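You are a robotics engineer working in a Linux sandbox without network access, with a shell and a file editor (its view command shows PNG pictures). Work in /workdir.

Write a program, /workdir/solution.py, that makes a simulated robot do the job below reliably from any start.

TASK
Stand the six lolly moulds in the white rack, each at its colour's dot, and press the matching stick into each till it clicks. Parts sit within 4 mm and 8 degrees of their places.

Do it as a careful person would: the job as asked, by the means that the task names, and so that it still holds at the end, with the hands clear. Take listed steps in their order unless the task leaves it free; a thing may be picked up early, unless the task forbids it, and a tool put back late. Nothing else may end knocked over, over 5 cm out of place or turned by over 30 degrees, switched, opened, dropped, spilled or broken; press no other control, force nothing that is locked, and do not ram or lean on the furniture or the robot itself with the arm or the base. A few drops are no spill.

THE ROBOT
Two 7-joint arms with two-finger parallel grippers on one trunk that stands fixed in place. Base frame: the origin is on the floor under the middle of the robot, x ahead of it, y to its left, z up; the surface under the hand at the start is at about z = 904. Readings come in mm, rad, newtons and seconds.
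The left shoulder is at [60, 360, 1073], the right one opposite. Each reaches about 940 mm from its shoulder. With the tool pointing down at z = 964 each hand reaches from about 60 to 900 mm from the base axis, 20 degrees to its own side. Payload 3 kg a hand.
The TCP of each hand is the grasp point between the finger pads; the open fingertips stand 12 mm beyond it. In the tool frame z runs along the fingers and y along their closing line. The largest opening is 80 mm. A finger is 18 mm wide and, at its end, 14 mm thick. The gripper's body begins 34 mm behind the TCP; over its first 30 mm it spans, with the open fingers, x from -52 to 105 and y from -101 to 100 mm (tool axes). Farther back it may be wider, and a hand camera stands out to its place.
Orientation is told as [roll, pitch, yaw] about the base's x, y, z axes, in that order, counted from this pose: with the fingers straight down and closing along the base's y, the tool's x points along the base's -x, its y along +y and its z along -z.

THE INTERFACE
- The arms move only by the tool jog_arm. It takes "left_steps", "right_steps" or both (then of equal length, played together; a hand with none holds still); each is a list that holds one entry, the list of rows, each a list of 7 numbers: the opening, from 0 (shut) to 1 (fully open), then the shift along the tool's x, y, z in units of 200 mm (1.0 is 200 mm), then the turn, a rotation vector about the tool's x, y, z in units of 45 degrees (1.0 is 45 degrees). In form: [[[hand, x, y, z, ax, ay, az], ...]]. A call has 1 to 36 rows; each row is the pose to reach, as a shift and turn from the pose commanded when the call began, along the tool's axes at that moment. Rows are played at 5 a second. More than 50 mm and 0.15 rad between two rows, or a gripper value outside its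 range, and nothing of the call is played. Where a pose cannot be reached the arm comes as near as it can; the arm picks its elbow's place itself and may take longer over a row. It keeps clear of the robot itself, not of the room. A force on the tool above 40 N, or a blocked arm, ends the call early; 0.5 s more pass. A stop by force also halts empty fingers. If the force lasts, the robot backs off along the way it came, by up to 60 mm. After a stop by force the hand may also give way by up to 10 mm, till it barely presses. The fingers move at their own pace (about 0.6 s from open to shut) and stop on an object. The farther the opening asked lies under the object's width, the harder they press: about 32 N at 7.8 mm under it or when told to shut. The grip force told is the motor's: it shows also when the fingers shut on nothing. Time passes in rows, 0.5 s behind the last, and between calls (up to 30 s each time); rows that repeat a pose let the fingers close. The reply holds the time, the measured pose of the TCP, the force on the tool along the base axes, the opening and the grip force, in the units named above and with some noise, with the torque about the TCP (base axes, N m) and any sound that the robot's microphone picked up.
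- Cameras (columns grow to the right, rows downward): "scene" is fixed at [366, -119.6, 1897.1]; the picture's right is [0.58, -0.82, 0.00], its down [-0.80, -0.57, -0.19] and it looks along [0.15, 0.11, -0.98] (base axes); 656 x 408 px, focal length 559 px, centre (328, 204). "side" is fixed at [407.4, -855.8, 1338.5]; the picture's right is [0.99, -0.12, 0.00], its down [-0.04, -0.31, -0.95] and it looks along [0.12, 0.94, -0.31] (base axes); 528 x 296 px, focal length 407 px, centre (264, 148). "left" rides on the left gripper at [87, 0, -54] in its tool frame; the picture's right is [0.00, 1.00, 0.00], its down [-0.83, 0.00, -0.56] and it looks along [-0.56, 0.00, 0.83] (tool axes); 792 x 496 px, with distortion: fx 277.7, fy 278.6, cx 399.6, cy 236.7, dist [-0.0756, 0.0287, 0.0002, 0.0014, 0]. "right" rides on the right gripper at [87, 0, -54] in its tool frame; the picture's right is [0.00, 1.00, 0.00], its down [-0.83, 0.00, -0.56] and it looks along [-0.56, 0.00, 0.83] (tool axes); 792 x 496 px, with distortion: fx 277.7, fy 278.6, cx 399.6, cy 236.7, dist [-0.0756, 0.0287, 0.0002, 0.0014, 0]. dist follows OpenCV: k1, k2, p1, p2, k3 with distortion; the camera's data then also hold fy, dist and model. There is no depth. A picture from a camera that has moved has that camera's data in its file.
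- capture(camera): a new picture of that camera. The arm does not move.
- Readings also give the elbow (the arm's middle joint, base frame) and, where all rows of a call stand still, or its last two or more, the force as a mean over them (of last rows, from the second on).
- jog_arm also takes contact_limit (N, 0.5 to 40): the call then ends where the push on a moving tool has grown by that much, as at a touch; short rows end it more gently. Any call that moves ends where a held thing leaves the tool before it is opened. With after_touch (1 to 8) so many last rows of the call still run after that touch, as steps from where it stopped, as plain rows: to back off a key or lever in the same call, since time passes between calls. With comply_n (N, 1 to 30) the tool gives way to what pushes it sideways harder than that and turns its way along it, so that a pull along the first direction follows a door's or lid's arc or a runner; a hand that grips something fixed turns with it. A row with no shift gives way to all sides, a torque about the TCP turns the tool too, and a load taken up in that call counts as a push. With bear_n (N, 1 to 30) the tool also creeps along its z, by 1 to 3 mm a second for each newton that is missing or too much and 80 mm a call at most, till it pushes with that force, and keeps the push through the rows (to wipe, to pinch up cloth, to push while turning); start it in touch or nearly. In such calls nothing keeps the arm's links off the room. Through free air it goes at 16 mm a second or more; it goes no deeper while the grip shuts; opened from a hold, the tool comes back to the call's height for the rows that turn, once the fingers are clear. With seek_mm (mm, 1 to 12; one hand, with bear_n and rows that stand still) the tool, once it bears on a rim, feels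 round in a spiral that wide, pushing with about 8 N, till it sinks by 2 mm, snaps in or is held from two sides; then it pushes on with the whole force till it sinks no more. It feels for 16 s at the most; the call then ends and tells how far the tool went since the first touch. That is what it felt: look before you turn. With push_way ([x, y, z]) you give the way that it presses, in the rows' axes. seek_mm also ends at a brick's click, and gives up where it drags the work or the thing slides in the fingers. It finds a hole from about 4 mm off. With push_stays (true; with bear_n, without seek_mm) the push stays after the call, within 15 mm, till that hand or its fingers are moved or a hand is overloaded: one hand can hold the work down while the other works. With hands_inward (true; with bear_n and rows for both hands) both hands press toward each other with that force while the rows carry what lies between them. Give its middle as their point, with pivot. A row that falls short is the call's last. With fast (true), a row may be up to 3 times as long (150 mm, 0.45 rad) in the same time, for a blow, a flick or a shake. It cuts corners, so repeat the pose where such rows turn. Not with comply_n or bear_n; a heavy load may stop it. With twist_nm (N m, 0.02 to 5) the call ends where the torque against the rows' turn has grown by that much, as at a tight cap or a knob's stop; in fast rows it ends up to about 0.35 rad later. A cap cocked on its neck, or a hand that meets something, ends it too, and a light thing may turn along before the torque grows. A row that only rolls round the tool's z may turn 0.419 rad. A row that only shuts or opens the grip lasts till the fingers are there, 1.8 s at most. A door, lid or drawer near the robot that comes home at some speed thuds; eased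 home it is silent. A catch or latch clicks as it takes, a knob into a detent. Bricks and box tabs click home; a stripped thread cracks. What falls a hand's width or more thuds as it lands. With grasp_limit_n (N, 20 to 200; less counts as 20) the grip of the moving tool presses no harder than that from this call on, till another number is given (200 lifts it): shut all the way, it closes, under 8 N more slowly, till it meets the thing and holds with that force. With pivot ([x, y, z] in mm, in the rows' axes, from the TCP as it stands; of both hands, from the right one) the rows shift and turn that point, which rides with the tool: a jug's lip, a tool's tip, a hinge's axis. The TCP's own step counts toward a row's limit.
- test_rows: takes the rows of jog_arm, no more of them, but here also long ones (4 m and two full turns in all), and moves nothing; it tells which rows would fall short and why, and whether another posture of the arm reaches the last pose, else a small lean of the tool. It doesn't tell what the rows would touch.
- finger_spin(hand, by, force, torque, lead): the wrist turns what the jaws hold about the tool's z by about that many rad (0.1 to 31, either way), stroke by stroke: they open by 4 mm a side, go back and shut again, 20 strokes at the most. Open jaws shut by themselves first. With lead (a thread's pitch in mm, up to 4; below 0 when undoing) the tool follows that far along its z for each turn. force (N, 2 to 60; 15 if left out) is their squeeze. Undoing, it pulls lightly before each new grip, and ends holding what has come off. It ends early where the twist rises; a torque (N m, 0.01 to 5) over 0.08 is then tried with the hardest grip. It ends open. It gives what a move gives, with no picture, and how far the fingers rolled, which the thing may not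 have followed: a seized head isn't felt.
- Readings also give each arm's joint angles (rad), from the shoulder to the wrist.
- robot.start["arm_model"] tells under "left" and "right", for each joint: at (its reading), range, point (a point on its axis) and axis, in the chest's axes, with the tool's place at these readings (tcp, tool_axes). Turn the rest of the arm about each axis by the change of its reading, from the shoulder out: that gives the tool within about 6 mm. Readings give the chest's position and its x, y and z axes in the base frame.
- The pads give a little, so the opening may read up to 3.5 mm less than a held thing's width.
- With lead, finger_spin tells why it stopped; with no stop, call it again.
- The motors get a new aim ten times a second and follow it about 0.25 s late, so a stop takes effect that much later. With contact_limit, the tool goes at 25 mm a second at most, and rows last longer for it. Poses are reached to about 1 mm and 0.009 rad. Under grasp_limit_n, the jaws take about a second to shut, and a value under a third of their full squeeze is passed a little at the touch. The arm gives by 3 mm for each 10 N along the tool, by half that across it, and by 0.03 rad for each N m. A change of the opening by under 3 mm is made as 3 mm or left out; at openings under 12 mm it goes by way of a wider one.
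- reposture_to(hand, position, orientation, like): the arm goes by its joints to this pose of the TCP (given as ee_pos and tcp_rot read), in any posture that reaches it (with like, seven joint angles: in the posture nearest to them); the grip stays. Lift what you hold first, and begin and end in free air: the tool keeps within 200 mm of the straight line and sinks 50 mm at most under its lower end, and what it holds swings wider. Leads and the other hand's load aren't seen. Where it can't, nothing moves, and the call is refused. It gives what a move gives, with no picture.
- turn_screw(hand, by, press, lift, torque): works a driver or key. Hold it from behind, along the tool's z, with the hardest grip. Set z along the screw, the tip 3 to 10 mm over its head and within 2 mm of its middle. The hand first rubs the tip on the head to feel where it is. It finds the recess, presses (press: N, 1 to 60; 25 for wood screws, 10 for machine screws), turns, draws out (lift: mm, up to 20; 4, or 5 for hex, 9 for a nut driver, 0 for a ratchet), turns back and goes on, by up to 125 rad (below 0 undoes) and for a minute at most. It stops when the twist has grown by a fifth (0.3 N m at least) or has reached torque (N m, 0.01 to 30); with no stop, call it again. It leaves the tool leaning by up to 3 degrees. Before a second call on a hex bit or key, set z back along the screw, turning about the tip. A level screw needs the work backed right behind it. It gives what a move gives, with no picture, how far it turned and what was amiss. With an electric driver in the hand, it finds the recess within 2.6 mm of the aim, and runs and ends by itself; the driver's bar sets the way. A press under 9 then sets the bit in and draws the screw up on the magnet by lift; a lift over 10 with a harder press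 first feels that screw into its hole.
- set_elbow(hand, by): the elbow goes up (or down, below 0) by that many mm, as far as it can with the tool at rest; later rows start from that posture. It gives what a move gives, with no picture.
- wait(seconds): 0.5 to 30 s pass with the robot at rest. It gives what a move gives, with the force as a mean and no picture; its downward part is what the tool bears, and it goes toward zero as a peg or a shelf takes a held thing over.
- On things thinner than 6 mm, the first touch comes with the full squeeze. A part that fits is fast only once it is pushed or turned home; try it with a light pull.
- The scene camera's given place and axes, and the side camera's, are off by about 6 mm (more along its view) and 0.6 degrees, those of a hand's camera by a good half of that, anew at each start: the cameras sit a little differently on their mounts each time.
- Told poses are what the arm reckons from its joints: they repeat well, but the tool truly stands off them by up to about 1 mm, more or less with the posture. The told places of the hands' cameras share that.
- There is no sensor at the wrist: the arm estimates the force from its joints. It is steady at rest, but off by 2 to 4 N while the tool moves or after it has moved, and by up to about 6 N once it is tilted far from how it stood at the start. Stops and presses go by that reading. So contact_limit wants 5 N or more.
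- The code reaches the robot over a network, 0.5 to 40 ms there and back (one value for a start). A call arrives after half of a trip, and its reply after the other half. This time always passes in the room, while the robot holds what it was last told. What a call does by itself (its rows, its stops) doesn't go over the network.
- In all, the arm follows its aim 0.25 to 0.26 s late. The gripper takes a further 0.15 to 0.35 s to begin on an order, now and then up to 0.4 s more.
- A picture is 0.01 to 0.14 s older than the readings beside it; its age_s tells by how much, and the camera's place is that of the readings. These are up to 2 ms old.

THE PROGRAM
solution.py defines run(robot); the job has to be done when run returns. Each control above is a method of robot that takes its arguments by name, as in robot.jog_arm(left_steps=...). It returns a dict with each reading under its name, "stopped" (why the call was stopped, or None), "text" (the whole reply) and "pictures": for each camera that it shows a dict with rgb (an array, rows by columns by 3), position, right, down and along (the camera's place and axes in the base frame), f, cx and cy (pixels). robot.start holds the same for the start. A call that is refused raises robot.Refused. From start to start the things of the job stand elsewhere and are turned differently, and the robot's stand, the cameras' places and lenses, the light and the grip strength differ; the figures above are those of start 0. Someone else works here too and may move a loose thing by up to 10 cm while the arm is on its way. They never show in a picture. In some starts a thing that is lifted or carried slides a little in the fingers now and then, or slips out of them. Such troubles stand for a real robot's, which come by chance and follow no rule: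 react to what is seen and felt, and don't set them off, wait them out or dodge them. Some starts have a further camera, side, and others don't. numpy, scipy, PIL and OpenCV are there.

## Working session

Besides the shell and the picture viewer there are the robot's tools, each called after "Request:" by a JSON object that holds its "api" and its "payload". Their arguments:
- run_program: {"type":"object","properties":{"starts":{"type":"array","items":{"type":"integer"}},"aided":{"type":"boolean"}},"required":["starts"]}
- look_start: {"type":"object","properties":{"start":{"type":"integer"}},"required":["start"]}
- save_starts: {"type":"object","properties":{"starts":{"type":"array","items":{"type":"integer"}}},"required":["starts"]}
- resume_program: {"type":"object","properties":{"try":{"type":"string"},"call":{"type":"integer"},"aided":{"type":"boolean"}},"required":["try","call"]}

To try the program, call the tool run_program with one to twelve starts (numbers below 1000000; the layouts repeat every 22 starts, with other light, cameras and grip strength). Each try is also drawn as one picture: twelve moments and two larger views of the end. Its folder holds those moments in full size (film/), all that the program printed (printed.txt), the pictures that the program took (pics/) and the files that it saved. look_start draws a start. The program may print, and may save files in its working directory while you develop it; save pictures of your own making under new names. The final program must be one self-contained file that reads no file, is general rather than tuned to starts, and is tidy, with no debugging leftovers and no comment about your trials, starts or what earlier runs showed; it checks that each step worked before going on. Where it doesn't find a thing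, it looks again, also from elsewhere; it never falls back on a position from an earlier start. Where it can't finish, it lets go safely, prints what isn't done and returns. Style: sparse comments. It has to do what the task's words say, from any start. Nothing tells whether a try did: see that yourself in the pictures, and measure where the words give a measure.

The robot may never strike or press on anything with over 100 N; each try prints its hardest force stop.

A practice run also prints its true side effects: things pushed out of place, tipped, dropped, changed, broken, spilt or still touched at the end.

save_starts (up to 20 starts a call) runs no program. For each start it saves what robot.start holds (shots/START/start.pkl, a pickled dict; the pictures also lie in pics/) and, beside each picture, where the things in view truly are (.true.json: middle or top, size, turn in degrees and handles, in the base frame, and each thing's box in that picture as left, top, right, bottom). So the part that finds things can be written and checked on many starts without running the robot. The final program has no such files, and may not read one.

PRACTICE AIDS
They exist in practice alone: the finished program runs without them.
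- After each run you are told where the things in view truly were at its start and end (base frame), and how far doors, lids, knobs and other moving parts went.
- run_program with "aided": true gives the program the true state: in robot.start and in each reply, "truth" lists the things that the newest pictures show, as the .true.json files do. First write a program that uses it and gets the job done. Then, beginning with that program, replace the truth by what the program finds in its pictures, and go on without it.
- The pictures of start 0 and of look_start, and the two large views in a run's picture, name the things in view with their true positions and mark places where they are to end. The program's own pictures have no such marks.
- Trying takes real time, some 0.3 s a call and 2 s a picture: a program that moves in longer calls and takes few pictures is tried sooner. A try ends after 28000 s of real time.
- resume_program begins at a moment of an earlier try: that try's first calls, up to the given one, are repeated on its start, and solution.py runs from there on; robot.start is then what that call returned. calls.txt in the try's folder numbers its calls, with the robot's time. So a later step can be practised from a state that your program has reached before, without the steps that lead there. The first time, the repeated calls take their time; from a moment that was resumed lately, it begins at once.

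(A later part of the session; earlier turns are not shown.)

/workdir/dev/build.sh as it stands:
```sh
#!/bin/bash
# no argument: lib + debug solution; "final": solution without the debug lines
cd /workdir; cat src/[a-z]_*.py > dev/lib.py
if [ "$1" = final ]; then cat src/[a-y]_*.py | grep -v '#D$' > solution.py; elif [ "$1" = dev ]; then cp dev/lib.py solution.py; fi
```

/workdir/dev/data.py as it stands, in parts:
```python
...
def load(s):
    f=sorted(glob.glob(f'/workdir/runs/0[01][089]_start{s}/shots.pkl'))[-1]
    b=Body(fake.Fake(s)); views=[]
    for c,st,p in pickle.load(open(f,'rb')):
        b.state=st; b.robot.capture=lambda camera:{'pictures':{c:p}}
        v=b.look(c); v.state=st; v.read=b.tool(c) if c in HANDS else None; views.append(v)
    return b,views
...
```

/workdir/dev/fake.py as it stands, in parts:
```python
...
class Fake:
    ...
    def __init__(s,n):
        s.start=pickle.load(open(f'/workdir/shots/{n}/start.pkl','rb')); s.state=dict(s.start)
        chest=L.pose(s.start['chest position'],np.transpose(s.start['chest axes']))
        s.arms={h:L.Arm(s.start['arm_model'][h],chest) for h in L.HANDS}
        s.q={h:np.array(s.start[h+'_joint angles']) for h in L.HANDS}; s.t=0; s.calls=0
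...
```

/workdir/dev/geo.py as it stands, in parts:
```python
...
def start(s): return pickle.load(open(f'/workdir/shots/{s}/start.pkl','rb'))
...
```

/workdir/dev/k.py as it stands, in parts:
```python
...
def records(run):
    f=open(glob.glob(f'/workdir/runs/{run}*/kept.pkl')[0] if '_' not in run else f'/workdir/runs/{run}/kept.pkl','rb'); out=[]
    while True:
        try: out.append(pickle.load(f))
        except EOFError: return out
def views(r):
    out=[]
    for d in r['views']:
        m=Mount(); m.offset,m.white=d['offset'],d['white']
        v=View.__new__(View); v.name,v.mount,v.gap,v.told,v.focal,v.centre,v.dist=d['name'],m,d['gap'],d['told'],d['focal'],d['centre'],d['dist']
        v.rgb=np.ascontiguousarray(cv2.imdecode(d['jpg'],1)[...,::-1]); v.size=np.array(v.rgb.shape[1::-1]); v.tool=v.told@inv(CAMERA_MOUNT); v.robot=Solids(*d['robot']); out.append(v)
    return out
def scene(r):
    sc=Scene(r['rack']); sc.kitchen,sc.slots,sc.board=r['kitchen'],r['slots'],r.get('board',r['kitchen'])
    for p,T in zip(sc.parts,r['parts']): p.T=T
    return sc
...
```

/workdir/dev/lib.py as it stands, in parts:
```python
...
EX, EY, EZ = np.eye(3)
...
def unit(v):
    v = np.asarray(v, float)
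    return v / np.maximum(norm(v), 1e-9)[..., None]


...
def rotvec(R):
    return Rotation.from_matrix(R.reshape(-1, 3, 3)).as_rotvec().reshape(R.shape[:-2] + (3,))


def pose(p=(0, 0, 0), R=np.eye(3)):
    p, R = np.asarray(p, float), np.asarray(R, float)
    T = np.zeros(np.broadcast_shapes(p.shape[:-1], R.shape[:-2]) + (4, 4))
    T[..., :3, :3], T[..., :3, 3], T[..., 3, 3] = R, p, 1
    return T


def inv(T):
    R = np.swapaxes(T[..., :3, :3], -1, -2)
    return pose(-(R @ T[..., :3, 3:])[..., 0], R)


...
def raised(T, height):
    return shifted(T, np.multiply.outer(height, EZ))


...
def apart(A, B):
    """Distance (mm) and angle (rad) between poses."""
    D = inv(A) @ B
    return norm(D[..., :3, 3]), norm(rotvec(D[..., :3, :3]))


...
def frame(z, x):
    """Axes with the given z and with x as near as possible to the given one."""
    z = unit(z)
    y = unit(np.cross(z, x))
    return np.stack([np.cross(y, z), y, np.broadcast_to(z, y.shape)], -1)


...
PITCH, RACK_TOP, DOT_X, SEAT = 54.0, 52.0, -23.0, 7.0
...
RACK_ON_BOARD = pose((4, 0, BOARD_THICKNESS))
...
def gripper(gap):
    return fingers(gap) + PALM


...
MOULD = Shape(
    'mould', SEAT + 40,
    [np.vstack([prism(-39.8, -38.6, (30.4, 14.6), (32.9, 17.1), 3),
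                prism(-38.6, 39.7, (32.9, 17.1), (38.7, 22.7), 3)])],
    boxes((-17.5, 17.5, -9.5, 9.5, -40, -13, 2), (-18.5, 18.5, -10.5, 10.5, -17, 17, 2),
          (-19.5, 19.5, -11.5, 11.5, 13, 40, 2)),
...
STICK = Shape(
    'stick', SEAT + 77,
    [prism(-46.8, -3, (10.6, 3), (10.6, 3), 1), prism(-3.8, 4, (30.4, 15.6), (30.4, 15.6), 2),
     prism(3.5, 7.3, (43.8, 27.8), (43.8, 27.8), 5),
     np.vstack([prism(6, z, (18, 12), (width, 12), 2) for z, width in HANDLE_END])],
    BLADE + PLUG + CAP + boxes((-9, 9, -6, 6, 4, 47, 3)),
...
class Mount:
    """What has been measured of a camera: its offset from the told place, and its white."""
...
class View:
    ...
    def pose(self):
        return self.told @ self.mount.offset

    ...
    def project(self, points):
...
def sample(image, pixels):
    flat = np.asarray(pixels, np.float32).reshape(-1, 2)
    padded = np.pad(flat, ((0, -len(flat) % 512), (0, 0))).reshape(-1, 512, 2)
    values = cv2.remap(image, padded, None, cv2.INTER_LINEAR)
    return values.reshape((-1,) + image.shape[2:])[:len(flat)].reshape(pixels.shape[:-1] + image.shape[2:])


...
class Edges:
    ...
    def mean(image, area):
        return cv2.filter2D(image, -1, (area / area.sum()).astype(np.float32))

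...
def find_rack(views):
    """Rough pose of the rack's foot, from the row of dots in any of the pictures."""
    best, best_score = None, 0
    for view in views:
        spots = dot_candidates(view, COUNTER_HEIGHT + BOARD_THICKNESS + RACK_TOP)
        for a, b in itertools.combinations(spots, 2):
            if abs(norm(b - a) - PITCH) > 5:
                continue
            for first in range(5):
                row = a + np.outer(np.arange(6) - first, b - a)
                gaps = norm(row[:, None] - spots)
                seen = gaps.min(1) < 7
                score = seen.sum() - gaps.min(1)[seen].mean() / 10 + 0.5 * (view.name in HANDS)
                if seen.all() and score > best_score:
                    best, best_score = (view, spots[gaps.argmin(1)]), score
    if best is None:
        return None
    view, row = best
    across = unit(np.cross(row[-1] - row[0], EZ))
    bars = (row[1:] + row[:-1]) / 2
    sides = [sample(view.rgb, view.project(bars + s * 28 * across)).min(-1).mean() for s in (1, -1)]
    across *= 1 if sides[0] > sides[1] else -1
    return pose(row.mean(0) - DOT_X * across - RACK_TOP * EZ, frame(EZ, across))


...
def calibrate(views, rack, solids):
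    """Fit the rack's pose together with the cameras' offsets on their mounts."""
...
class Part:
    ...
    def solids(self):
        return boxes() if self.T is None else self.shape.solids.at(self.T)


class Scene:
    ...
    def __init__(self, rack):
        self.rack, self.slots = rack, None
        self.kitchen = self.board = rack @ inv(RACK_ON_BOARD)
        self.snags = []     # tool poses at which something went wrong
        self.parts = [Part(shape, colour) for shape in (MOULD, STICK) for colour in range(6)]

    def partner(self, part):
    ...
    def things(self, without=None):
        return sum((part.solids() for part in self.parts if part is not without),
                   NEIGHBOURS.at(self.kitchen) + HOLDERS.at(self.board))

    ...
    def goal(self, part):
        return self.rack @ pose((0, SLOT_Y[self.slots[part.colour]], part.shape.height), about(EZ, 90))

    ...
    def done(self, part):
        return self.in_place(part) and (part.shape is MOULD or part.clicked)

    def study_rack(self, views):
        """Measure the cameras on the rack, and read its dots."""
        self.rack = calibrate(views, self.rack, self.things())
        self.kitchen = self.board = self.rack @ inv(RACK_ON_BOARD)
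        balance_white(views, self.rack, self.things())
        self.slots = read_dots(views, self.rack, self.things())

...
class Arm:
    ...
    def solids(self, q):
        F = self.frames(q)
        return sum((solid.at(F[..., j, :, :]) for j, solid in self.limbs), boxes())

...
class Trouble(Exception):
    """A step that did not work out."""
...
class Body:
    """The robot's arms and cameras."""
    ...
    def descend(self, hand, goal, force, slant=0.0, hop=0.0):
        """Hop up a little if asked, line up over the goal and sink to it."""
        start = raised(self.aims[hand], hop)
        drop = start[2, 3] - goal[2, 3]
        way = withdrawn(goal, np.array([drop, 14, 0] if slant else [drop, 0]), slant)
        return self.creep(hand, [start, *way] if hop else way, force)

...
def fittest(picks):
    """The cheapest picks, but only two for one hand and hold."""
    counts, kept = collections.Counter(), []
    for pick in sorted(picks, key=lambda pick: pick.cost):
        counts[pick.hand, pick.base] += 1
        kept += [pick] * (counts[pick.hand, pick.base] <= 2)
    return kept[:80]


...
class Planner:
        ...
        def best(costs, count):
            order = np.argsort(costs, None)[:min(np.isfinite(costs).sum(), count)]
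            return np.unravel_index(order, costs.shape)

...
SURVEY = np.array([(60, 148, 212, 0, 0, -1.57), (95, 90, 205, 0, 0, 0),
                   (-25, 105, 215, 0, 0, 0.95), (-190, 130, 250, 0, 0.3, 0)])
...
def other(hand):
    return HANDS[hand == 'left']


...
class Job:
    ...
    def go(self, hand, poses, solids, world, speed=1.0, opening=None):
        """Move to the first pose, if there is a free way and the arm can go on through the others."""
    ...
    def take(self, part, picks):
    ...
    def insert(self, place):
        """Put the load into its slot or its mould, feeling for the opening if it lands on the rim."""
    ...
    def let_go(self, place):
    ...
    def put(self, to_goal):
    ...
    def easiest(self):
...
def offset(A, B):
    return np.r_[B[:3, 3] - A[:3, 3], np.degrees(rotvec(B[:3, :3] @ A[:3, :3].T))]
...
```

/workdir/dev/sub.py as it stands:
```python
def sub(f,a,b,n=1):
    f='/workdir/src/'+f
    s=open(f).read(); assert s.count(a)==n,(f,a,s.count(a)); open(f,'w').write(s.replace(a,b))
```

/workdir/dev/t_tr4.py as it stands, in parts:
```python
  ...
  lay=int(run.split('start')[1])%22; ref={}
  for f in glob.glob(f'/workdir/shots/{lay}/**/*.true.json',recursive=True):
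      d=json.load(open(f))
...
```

```bash
cd /workdir && sed -n '/^class Job/,$p' solution.py
```

```text
class Job:
    def __init__(self, robot):
        self.body, self.scene, self.load = Body(robot), None, None

    def planner(self, scene=None):
        return Planner(scene or self.scene, self.body.arms, self.body.random)

    def world(self, hand, without=None):
        robot = self.body.solids(other(hand)) + self.body.arms[hand].keep_off
        return robot + self.scene.surfaces() + self.scene.obstacles(without)

    @contextlib.contextmanager
    def risking(self, tool):
        """If this goes wrong, later plans shun the tool pose."""
        self.scene.snags.append(tool)
        yield
        self.scene.snags.pop()

    def go(self, hand, poses, solids, world, speed=1.0, opening=None):
        """Move to the first pose, if there is a free way and the arm can go on through the others."""
        arm = self.body.arms[hand]
        self.body.straighten(hand, solids, world)
        way = self.body.route(hand, self.body.joints(hand), poses[0], solids, world)
        if way is None:
            return False
        joints, strain = arm.track(way[1], poses[None])
        if not np.isfinite(strain).all() or arm.solids(joints).clearance(world, 0).min() < -5:
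            return False
        self.body.follow(hand, way[0], speed, opening)
        return True

    def park(self, hand):
        home = self.body.arms[hand].home
        away = apart(self.body.tool(hand), home)[0] > 20
        if away and not self.go(hand, home[None], gripper(80), self.world(hand), opening=80):
            raise Trouble('the %s hand has no free way back' % hand)

    # ---- looking

    def find_kitchen(self):
        body = self.body
        rack = find_rack([body.view(name, picture) for name, picture in body.state['pictures'].items()])
        crowd = boxes((420, 1000, -900, 900, 0, COUNTER_HEIGHT + 225),
                      (620, 1000, -900, 900, COUNTER_HEIGHT + 500, 3000))
        for hand, offset in itertools.product(HANDS * 2, ((130, -330), (130, -500), (0, 0))):
            if rack is None:
                goal = shifted(body.arms[hand].home, (offset[0], offset[1] * body.arms[hand].side, 0))
                self.go(hand, goal[None], gripper(80), crowd + body.solids(other(hand)))
                rack = find_rack([body.look(hand), body.look('scene')])
        self.scene = None if rack is None else Scene(rack)

    def look_round(self, hand, spots):
        """Pictures from above the counter, each taken as near its spot as the arm gets."""
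        arm, views = self.body.arms[hand], []
        world = self.world(hand)
        if gripper(80).at(self.body.tool(hand)).clearance(UNSEEN.at(self.scene.kitchen), 9) > 8:
            world = world + UNSEEN.at(self.scene.kitchen)
        for spot in spots:
            T = self.scene.kitchen @ from_swing(spot * np.tile((1, arm.side), 3))
            goals = shifted(T, np.outer(np.arange(0, 200, 15), unit((arm.points[0] - T[:3, 3]) * (1, 1, 0))))
            joints, strain = arm.reach(goals, arm.rest)
            room = np.minimum(gripper(80).at(goals).clearance(world, 20), arm.solids(joints).clearance(world, 20))
            goals = goals[(strain < 0.8) & (room > 8)][:2]
            if any(self.go(hand, goal[None], gripper(80), world, opening=80) for goal in goals):
                views.append(self.body.look(hand))
        return views

    def survey(self):
        """Look at everything with both hands, and bring the scene up to date."""
        scene, first = self.scene, self.scene.slots is None
        spots = SURVEY + (not first) * self.body.random.uniform(-1, 1, SURVEY.shape) * (25, 20, 0, 0, 0, 0.2)
        self.park('right')
        views = self.look_round('left', spots)
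        self.park('left')
        views.append(self.body.look('scene'))
        views += self.look_round('right', spots[::-1])
        if first:
            scene.study_rack(views)
        elif not scene.follow_rack(views):
            rack = find_rack(views)
            if rack is None or not scene.follow_rack(views, rack, (12, 8, 5, 3, 1.5, 1)):
                raise Trouble('the rack is not to be seen')
        if scene.slots is None:
            raise Trouble('the dots cannot be told apart')
        scene.locate(views)
        for part in scene.parts:
            part.tries += 3 * (part.T is None)

    def check(self, part, view):
        """See that the rack and the other parts are still where they were."""
        scene = self.scene
        if not scene.follow_rack([view]):
            raise Trouble('the rack has moved')
        for neighbour in scene.parts:
            if neighbour is part or neighbour.T is None or neighbour.doubted:
                continue
            if scene.missing(neighbour, [view]):
                neighbour.doubted = True
                raise Trouble('the %s has moved' % neighbour.name)

    def look_at_load(self, play=0.0):
        """Correct the hold by a picture; `play` (rad) is how far the part may have turned as the fingers shut."""
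        part, hand, hold, _ = self.load
        view = self.body.look(hand)
        fit = self.scene.in_hand(part, view.tool @ inv(hold), view, play)
        if fit.agreement < (0.3 if part.tries < 2 else 0.2):
            raise Trouble('the %s does not show in the hand' % part.name)
        self.load, part.T = self.load._replace(hold=inv(fit.T) @ view.tool), fit.T
        try:
            self.check(part, view)
        finally:
            part.T = None

    # ---- handling

    def approach(self, part, picks):
        """Bring a hand over the part for the best pick that it can get to."""
        for pick in picks[:10]:
            hand = pick.hand
            self.park(other(hand))
            world = self.world(hand)
            height = clear_height(pick.tool, pick.slant, gripper(pick.opening), world)
            way = withdrawn(pick.tool, np.array([height, 14, 0]), pick.slant)
            self.scene.snags.append(pick.tool)
            if self.go(hand, way, gripper(pick.opening) + fingers(self.body.gap(hand)), world, opening=pick.opening):
                self.scene.snags.pop()
                return pick
        raise Trouble('there is no free way to the %s' % part.name)

    def sight(self, part, picks):
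        """Approach and look closely; gives the corrected pick if the part lies much as expected."""
        pick, planned = self.approach(part, picks), part.T
        view = self.body.look(pick.hand)
        fit = self.scene.measure(part, view)
        if fit.agreement > (0.35 if part.tries < 2 else 0.2):
            part.T = fit.T
        elif fit.seen > 25:
            raise Trouble('the %s is not where it was' % part.name)
        self.check(part, view)
        distance, angle = apart(planned, part.T)
        return pick._replace(tool=part.T @ inv(planned) @ pick.tool) if distance < 5 and angle < 0.1 else None

    def drag(self, part, drags):
        """Draw a part that the fingers can't get round into the open."""
        part.tries += 1 if drags else 4
        body, drag = self.body, self.sight(part, drags)
        if drag is None:
            return
        hand, steps = drag.hand, int(norm(drag.shift) // 40) + 1
        self.scene.snags.append(drag.tool)
        if body.descend(hand, raised(drag.tool, -6), 5, drag.slant) > 11:
            raise Trouble('the fingers met something on the way to the %s' % part.name)
        for _ in range(steps):
            body.aims[hand] = tool = body.tool(hand)
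            stroke = shifted(tool, np.linspace(0, drag.shift / steps, 9))
            if body.play(hand, stroke, bear_n=6, push_way=(-tool[2, :3]).tolist()):
                break
            part.T = shifted(part.T, drag.shift / steps)
            if body.tool(hand)[2, 3] < drag.tool[2, 3] - 7:
                break
        body.aims[hand] = body.tool(hand)
        body.rise(hand, clear_height(body.aims[hand], drag.slant, gripper(0), self.world(hand)), drag.slant)

    def take(self, part, picks):
        body, scene = self.body, self.scene
        pick = self.sight(part, picks) or self.sight(part, self.planner().picks(part, 30))
        if pick is None:
            raise Trouble('the %s is hard to make out' % part.name)
        hand, tool, sunk = pick.hand, pick.tool, part.shape is STICK and scene.in_place(part, 3)
        with self.risking(tool):
            if body.descend(hand, tool, 8, pick.slant) > 4:
                raise Trouble('the fingers met something on the way to the %s' % part.name)
            if body.state['stopped']:
                body.aims[hand] = raised(body.tool(hand), 1)
            body.grip(hand, 0)
            if body.gap(hand) < max(1.5, pick.width - 8):
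                raise Trouble('the fingers missed the %s' % part.name)
            if scene.socketed(part) and not sunk and body.creep(hand, raised(tool, 20)[None], 7) < -5:
                body.play(hand, tool[None])
                raise Trouble('the %s jams' % part.name)
        steady = apart(part.T @ pick.hold, tool)[1] < 0.02 and part.shape.ups(part.T)[:, 2].max() > np.cos(0.06)
        seat = raised(tool, (scene.goal(part) - part.T)[2, 3])
        self.load, part.T = Load(part, hand, pick.hold, pick.width), None
        part.clicked = sunk and self.press(hand, seat) < 3
        if part.clicked:
            return self.let_go(scene.goal(part))
        body.rise(hand, clear_height(body.aims[hand], pick.slant, carried(self.load, 4), self.world(hand)), pick.slant)
        self.look_at_load(0.0 if steady else 0.08)

    def bring(self, to_goal):
        """Carry the load to above a place for it; gives the part's pose at that place and whether it is its goal."""
        (part, hand, hold, _), solids = self.load, carried(self.load, 4)
        world, puts = self.world(hand), self.planner().puts(*self.load, to_goal)[:12]
        for from_higher in (False, True):
            if from_higher:
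                self.go(hand, raised(self.body.aims[hand], 130)[None], solids, world, 0.7)
            for put in puts:
                heights = np.array([clear_height(put.tool, 0, solids, world), 14, 0])
                if self.go(hand, raised(put.tool, heights), solids, world, 0.7):
                    return put.tool @ inv(hold), put.final
        part.detours.append(hold)
        raise Trouble('there is no free way with the %s' % part.name)

    def press(self, hand, seat):
        """Push down to the seat and a little beyond, until it clicks; gives the height left to go."""
        self.body.clicked = False
        for heights, force in (((19, 14, 10, 7, 4, 2, 0, -2, -4), 28), ((-5, -6.5, -8, -10, -12, -14, -16), 20)):
            heights = np.minimum(heights, (self.body.aims[hand] - seat)[2, 3])
            self.body.creep(hand, raised(seat, np.unique(heights)[::-1]), force)
            left = (self.body.tool(hand) - seat)[2, 3]
            if self.body.clicked or self.body.state['stopped'] or self.body.push(hand) > 22:
                break
        return left

    def insert(self, place):
        """Put the load into its slot or its mould, feeling for the opening if it lands on the rim."""
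        body, (part, hand, hold, _) = self.body, self.load
        lever, hop = hold[2, 3] - part.shape.corners[:, 2].min(), 0
        for across, along in FEELS:
            seat = place @ hold @ pose((0, along, 0), turn(-across / lever * EY))
            if part.shape is MOULD:
                left, hop = body.descend(hand, raised(seat, -12), 7, hop=hop) - 12, 5
                if left < 20:
                    return left > -9
            elif body.descend(hand, raised(seat, 25), 8, hop=hop) > 3:
                hop = 5
            else:
                left, hop = self.press(hand, seat), 20
                if body.clicked or left < 3:
                    return body.clicked or left > -9
        return False

    def let_go(self, place):
        body, (part, hand, _, width) = self.body, self.load
        if body.push(hand) > 6:
            body.play(hand, raised(body.tool(hand), 0.5)[None])
        body.grip(hand, max(width, body.gap(hand)) + SPARE)
        self.load, part.T = None, place
        body.rise(hand, clear_height(body.aims[hand], 0, gripper(body.opening[hand]), self.world(hand)), speed=0.5)
        part.clicked |= part.shape is STICK and body.clicked and self.scene.in_place(part)

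    def put(self, to_goal):
        body, scene, (part, hand) = self.body, self.scene, self.load[:2]
        for attempt in range(4):
            place, final = self.bring(to_goal)
            rack, planned = scene.rack, self.load.hold
            self.look_at_load()
            distance, angle = apart(planned, self.load.hold)
            if (distance > 5 or angle > 0.12) and attempt < 3:
                continue
            above = body.aims[hand][2, 3]
            if final:
                place = scene.rack @ inv(rack) @ place
                to_goal = down = self.insert(place)
                scene.snags += [place @ self.load.hold] * (not down)
            else:
                down = body.descend(hand, raised(place @ self.load.hold, -4), 7) < 14
            if down:
                part.detours += [self.load.hold] * (not final)
                self.let_go(place)
                if final and not scene.done(part):
                    raise Trouble('the %s did not click' % part.name)
                return
            body.rise(hand, above - body.aims[hand][2, 3])
        raise Trouble('the %s would not go down' % part.name)

    def ready(self, part):
        """Moulds come first; a stick's turn comes when no mould is left to try."""
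        return part.shape is MOULD or (self.scene.in_place(self.scene.partner(part))
                                       and not any(p.shape is MOULD for p in self.waiting(lost=True)))

    def waiting(self, lost=False):
        return [part for part in self.scene.parts
                if not self.scene.done(part) and part.tries < TRIES and (lost or part.T is not None)]

    def advance(self, part, picks):
        """Take the part to its goal, or to the free counter if its turn has not come."""
        while picks and part.tries < TRIES:
            part.tries += 1
            self.take(part, picks)
            if self.load:
                self.put(self.ready(part))
            picks = self.ready(part) and not self.scene.in_place(part) and self.planner().picks(part, 10)

    def prospects(self, part):
        """The picks for a part now, and those once the others are in the rack."""
        later = copy.deepcopy(self.scene, {id(thing): thing for thing in (MOULD, STICK, part)})
        for p in later.parts:
            if p is not part and (p.shape is MOULD or part.shape is STICK):
                p.T = later.goal(p)
        planner = self.planner(later)
        picks, planner.scene = planner.picks(part, 20), self.scene
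        return planner.picks(part, 20), picks

    def easiest(self):
        planner, parts = self.planner(), list(filter(self.ready, self.waiting()))
        for effort, some, most in ((0, [p for p in parts if p.T[2, 2] > 0.97], 6), (5, parts, 18), (40, parts, np.inf)):
            picks, part = min(((planner.picks(part, effort), part) for part in some),
                              key=lambda option: cheapest(option[0]), default=([], None))
            if cheapest(picks) < most:
                return part, picks
        return None

    def work(self):
        """First clear away what the filled rack would shut in; then go from the easiest part to the hardest."""
        for part in self.waiting():
            if part.T[2, 2] < 0.97 and apply(inv(self.scene.rack), part.T[:3, 3])[0] > -165:
                now, later = self.prospects(part)
                drags = not now and not later and part.tries < 5 and self.planner().drags(part)
                if drags:
                    return self.drag(part, drags)
                if cheapest(now) + 2 < cheapest(later):
                    self.advance(part, now)
        for part, picks in iter(self.easiest, None):
            self.advance(part, picks)
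        for part in filter(self.ready, self.waiting()):
            self.drag(part, self.planner().drags(part))

    def holding(self, hand):
        if self.load and self.load.hand == hand:
            self.body.grip(hand, 0)
            return self.body.gap(hand) > 1.5
        return False

    def recover(self):
        """Get the hands empty and clear of everything."""
        body = self.body
        for hand in HANDS:
            if self.holding(hand):
                with contextlib.suppress(Trouble):
                    body.rise(hand, clear_height(body.aims[hand], 0, carried(self.load, 4), self.world(hand)))
                    self.bring(False)
            if self.holding(hand):
                body.descend(hand, raised(body.aims[hand], COUNTER_HEIGHT - body.aims[hand][2, 3]), 7)
                self.let_go(None)
            elif gripper(body.gap(hand)).at(body.aims[hand]).clearance(self.world(hand), 20) < 15:
                body.grip(hand, max(body.opening[hand], body.gap(hand) + 6))
                body.rise(hand, clear_height(body.aims[hand], 1, gripper(body.opening[hand]), self.world(hand)), 1)
        self.load = None


def run(robot):
    job, troubled = Job(robot), False
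    job.find_kitchen()
    if job.scene is None:
        return print('Not done: the rack was not found.')
    for _ in range(ROUNDS):
        try:
            if troubled:
                job.recover()
            troubled = False
            job.survey()
            if not any(map(job.ready, job.waiting(lost=True))):
                break
            job.work()
        except Trouble as trouble:
            troubled = True
            print('Looking again, since %s.' % trouble)
    if troubled:
        with contextlib.suppress(Trouble):
            job.recover()
    for hand in HANDS:
        with contextlib.suppress(Trouble):
            job.park(hand)
    undone = [part.name for part in job.scene.parts if not job.scene.done(part)]
    print('Not done: %s.' % ', '.join(undone) if undone else 'All six moulds stand in the rack with their sticks in.')
```

```bash
cd /workdir/dev && cat > t_find2.py <<'E'
from k import *
import time
np.set_printoptions(precision=1,suppress=True,linewidth=200)
for run in sys.argv[1:]:
    R=[r for r in records(run) if r['kind']=='survey']
    if not R: continue
    out=[]
    for r in (R[0],R[-1]):
        vs=views(r)
        if r is R[0]:
            for v in vs: v.mount=Mount()
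        t=time.time(); T=find_rack(vs)
        out.append(None if T is None else offset(r['rack'],T)[[0,1,5]].round(1).tolist())
    print(run,out,'%.1fs'%(time.time()-t),flush=True)
E
export OMP_NUM_THREADS=1; (python t_find2.py $(ls ../runs | grep -E '^02[267]_') > /tmp/o1 &  python t_find2.py $(ls ../runs | grep -E '^(02[034]|019|018)_') > /tmp/o2; wait); cat /tmp/o1 /tmp/o2
```

```text
022_start23 [[2.8, 4.1, -0.1], [-45.2, 0.3, -179.8]] 1.6s
022_start27 [[5.9, 0.4, -0.1], [0.7, -0.8, -0.0]] 1.5s
022_start28 [[0.4, -5.1, 0.3], [-46.4, 0.5, -179.8]] 1.7s
022_start34 [[4.5, 4.7, -0.1], [-45.8, 0.6, 179.7]] 1.3s
022_start36 [[-0.8, -1.3, 0.4], [-45.2, 0.5, 179.7]] 1.3s
022_start41 [[-4.9, -5.8, 0.2], [-45.6, -0.1, -180.0]] 1.7s
026_start60 [[-3.2, 2.9, 0.2], [0.4, -0.8, -0.2]] 2.4s
026_start61 [[-0.3, 2.1, -0.3], [-45.5, -0.5, 179.9]] 2.1s
026_start62 [[1.2, -2.3, -0.4], [-45.7, 0.3, -179.7]] 1.2s
026_start64 [[0.8, -5.3, -0.1], [-0.1, -0.4, 0.0]] 1.2s
026_start65 [[-1.1, -4.3, -0.1], [-0.3, -0.2, 0.1]] 1.2s
026_start79 [[-1.0, 5.6, 0.3], [-45.5, -0.3, -179.8]] 1.3s
027_start10 [[0.1, -7.9, 0.1], [-46.4, -1.2, 179.9]] 1.2s
027_start16 [[3.2, -6.2, -0.2], [-45.7, 0.4, 179.7]] 1.3s
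027_start8 [[2.6, 3.0, 0.4], [-45.2, -0.1, -180.0]] 1.4s
027_start9 [[1.3, -1.9, -0.5], [0.4, 0.3, 0.1]] 1.8sTraceback (most recent call last):
  File "/workdir/dev/t_find2.py", line 5, in <module>
    R=[r for r in records(run) if r['kind']=='survey']
                  ~~~~~~~^^^^^
  File "/workdir/dev/k.py", line 7, in records
    f=open(glob.glob(f'/workdir/runs/{run}*/kept.pkl')[0] if '_' not in run else f'/workdir/runs/{run}/kept.pkl','rb'); out=[]
FileNotFoundError: [Errno 2] No such file or directory: '/workdir/runs/018_start34/kept.pkl'
```

```bash
cd /workdir/dev && python - <<'E'
from sub import sub
sub('c_view.py','''    """Rough pose of the rack's foot, from the row of dots in any of the pictures."""''','''    """Rough pose of the rack's foot, from the row of dots along its near side in any of the pictures."""''')
sub('c_view.py','''                    best, best_score = (view, spots[gaps.argmin(1)]), score
    if best is None:
        return None
    view, row = best
    across = unit(np.cross(row[-1] - row[0], EZ))
    bars = (row[1:] + row[:-1]) / 2
    sides = [sample(view.rgb, view.project(bars + s * 28 * across)).min(-1).mean() for s in (1, -1)]
    across *= 1 if sides[0] > sides[1] else -1
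    return pose(row.mean(0) - DOT_X * across - RACK_TOP * EZ, frame(EZ, across))
''','''                    best, best_score = spots[gaps.argmin(1)], score
    if best is None:
        return None
    across = unit(np.cross(best[-1] - best[0], EZ))
    across *= np.sign(across @ best.mean(0))
    return pose(best.mean(0) - DOT_X * across - RACK_TOP * EZ, frame(EZ, across))
''')
sub('c_wparts.py','''        self.rack, self.slots = rack, None
        self.kitchen = self.board = rack @ inv(RACK_ON_BOARD)
        self.snags = []     # tool poses at which something went wrong
        self.parts = [Part(shape, colour) for shape in (MOULD, STICK) for colour in range(6)]
''','''        self.anchor(rack)
        self.slots = None   # for each colour its slot in the rack
        self.snags = []     # tool poses at which something went wrong
        self.parts = [Part(shape, colour) for shape in (MOULD, STICK) for colour in range(6)]

    def anchor(self, rack):
        self.rack = rack
        self.kitchen = self.board = rack @ inv(RACK_ON_BOARD)
''')
sub('c_wparts.py','''        self.rack = calibrate(views, self.rack, self.things())
        self.kitchen = self.board = self.rack @ inv(RACK_ON_BOARD)
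''','''        rack = find_rack(views)
        if rack is not None and apart(rack, self.rack)[0] > 25:
            self.anchor(rack)
        self.anchor(calibrate(views, self.rack, self.things()))
''')
sub('g_job.py','''        self.body, self.scene, self.load = Body(robot), None, None
''','''        self.body, self.scene, self.load = Body(robot), None, None
        self.spots = SURVEY
''')
sub('g_job.py','''        scene, first = self.scene, self.scene.slots is None
        spots = SURVEY + (not first) * self.body.random.uniform(-1, 1, SURVEY.shape) * (25, 20, 0, 0, 0, 0.2)
''','''        scene, spots = self.scene, self.spots
        self.spots = SURVEY + self.body.random.uniform(-1, 1, SURVEY.shape) * (25, 20, 0, 0, 0, 0.2)
''')
sub('g_job.py','''        """Look at everything with both hands, and bring the scene up to date."""''','''        """Look at everything with both hands, each time from other spots, and bring the scene up to date."""''')
sub('g_job.py','''        if first:
            scene.study_rack(views)
''','''        if scene.slots is None:
            scene.study_rack(views)
''')
sub('g_job.py','''                self.go(hand, goal[None], gripper(80), crowd + body.solids(other(hand)))
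''','''                with contextlib.suppress(Trouble):
                    self.go(hand, goal[None], gripper(80), crowd + body.solids(other(hand)))
''')
# plainer spelling of two list tricks
sub('g_job.py','''                to_goal = down = self.insert(place)
                scene.snags += [place @ self.load.hold] * (not down)
            else:
                down = body.descend(hand, raised(place @ self.load.hold, -4), 7) < 14
            if down:
                part.detours += [self.load.hold] * (not final)
                self.let_go(place)
                if final and not scene.done(part):
                    raise Trouble('the %s did not click' % part.name)
                return
            body.rise''','''                if self.insert(place):
                    self.let_go(place)
                    if not scene.done(part):
                        raise Trouble('the %s did not click' % part.name)
                    return
                scene.snags.append(place @ self.load.hold)
                to_goal = False
            elif body.descend(hand, raised(place @ self.load.hold, -4), 7) < 14:
                part.detours.append(self.load.hold)
                return self.let_go(place)
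            body.rise''')
sub('g_job.py','''    def put(self, to_goal):
''','''    def put(self, to_goal):
        """Put the load at its goal if that is wanted and the hold allows it, else on the free counter."""
''')
sub('g_job.py','''    def take(self, part, picks):
''','''    def take(self, part, picks):
        """Grip and lift the part; a stick that already stands in its mould is pressed home instead."""
''')
sub('g_job.py','''    def easiest(self):
''','''    def easiest(self):
        """The next part and its picks; the search widens only while nothing easy turns up."""
''')
sub('g_job.py','''        for effort, some, most in ((0, [p for p in parts if p.T[2, 2] > 0.97], 6), (5, parts, 18), (40, parts, np.inf)):
''','''        upright = [part for part in parts if part.T[2, 2] > 0.97]
        for effort, some, most in ((0, upright, 6), (5, parts, 18), (40, parts, np.inf)):
''')
sub('f_plan.py','''        kept += [pick] * (counts[pick.hand, pick.base] <= 2)
''','''        if counts[pick.hand, pick.base] <= 2:
            kept.append(pick)
''')
E
cd .. && bash dev/build.sh final && awk 'length>120 {print FNR": "$0}' solution.py; cd dev; export OMP_NUM_THREADS=1; python t_find2.py $(ls ../runs | grep -E '^02[34]_') > /tmp/o1 & python - <<'E'
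from lib import *
import glob,json
np.set_printoptions(precision=1,suppress=True)
for f in sorted(glob.glob('/workdir/shots/*/start.pkl'),key=lambda f:int(f.split('/')[-2])):
    s=pickle.load(open(f,'rb'))
    class R: start=s
    b=Body(R); T=find_rack([b.view(n,p) for n,p in s['pictures'].items()])
    t=[x for g in glob.glob(f.replace('start.pkl','**/*.true.json'),recursive=True) for x in (lambda j:j if isinstance(j,list) else j.get('things',j.get('truth',[])))(json.load(open(g))) if x['name']=='lolly rack']
    print(f.split('/')[-2],None if T is None else ((T[:2,3]-t[0]['centre'][:2]).round(1).tolist() if t else T[:2,3], round(float(np.degrees(rotvec(T[:3,:3]))[2]),1)),end=' | ')
E
wait; echo; cat /tmp/o1
```

```text
0 (array([607.5, -55.2]), 0.0) | 1 (array([655.7, -92.9]), 0.3) | 2 (array([603. , -49.5]), -0.0) | 3 (array([657. ,   9.5]), 0.0) | 4 (array([658. ,   4.9]), 0.3) | 5 (array([ 706. , -137.1]), -0.3) | 6 (array([600.7, -97.9]), 0.3) | 7 (array([ 651. , -100.2]), -0.0) | 8 (array([596. , -98.6]), 0.3) | 9 (array([654.,   5.]), -0.0) | 10 (array([659.7, -95.6]), 0.3) | 11 (array([654., -93.]), -0.0) | 12 (array([ 600. , -148.2]), 0.6) | 13 (array([660. ,  -1.5]), 0.0) | 14 (array([600.5, -91.2]), -0.0) | 15 (array([ 652.5, -144. ]), -0.0) | 16 (array([648. ,  -2.2]), 0.7) | 17 (array([652.5,   4.2]), -0.0) | 18 (array([661. , -96.6]), 0.3) | 19 (array([709.2, -93.6]), 0.3) | 20 (array([651.5, -42.9]), -0.3) | 21 (array([600. , -44.8]), -0.0) | 22 (array([605.7, -48.3]), -0.6) | 23 (array([654. , -87.2]), 0.0) | 24 (array([607.5, -46.8]), -0.0) | 25 (array([654. ,  10.2]), -0.0) | 
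023_start44 [[4.8, 8.8, -0.3], [0.6, -0.4, -0.0]] 2.8s
023_start46 [[-2.2, 2.4, -0.1], [0.8, 0.4, -0.1]] 2.2s
023_start47 [[4.1, -2.9, 0.0], None] 2.1s
023_start48 [[2.0, 1.9, 0.3], [0.9, 0.8, 0.3]] 2.4s
023_start49 [[4.0, -0.7, -0.3], [-0.8, -0.4, -0.0]] 1.2s
023_start51 [[-2.7, -2.9, -0.0], [-0.2, 0.4, -0.2]] 1.2s
024_start52 [[3.7, 2.9, -0.4], [-0.2, -0.8, -0.7]] 1.2s
024_start53 [[5.0, -2.1, 0.4], [1.1, -0.0, -0.4]] 1.3s
024_start54 [[-0.6, 6.8, 0.2], [0.0, -0.7, 0.2]] 1.1s
024_start55 [[-1.9, -3.2, -0.4], [0.2, -0.0, 0.0]] 1.2s
024_start57 [[1.3, 2.5, 0.2], [0.1, 0.1, -0.5]] 1.7s
024_start59 [[4.6, 0.5, -0.1], [0.7, -0.1, 0.4]] 1.5s
```

```bash
cd /workdir && bash dev/build.sh final && grep -c '#D\|note(\|keep(\|trace' solution.py; python -c "import ast;ast.parse(open('solution.py').read())" && cp solution.py /tmp/final_v1.py && cp -r src /tmp/src_v6; md5sum solution.py; df -h /workdir | tail -1
```

```text
0
dd105e829a388ed302c6bc961238df1b  solution.py
/dev/vda        252G  5.5G   76G   7% /
```

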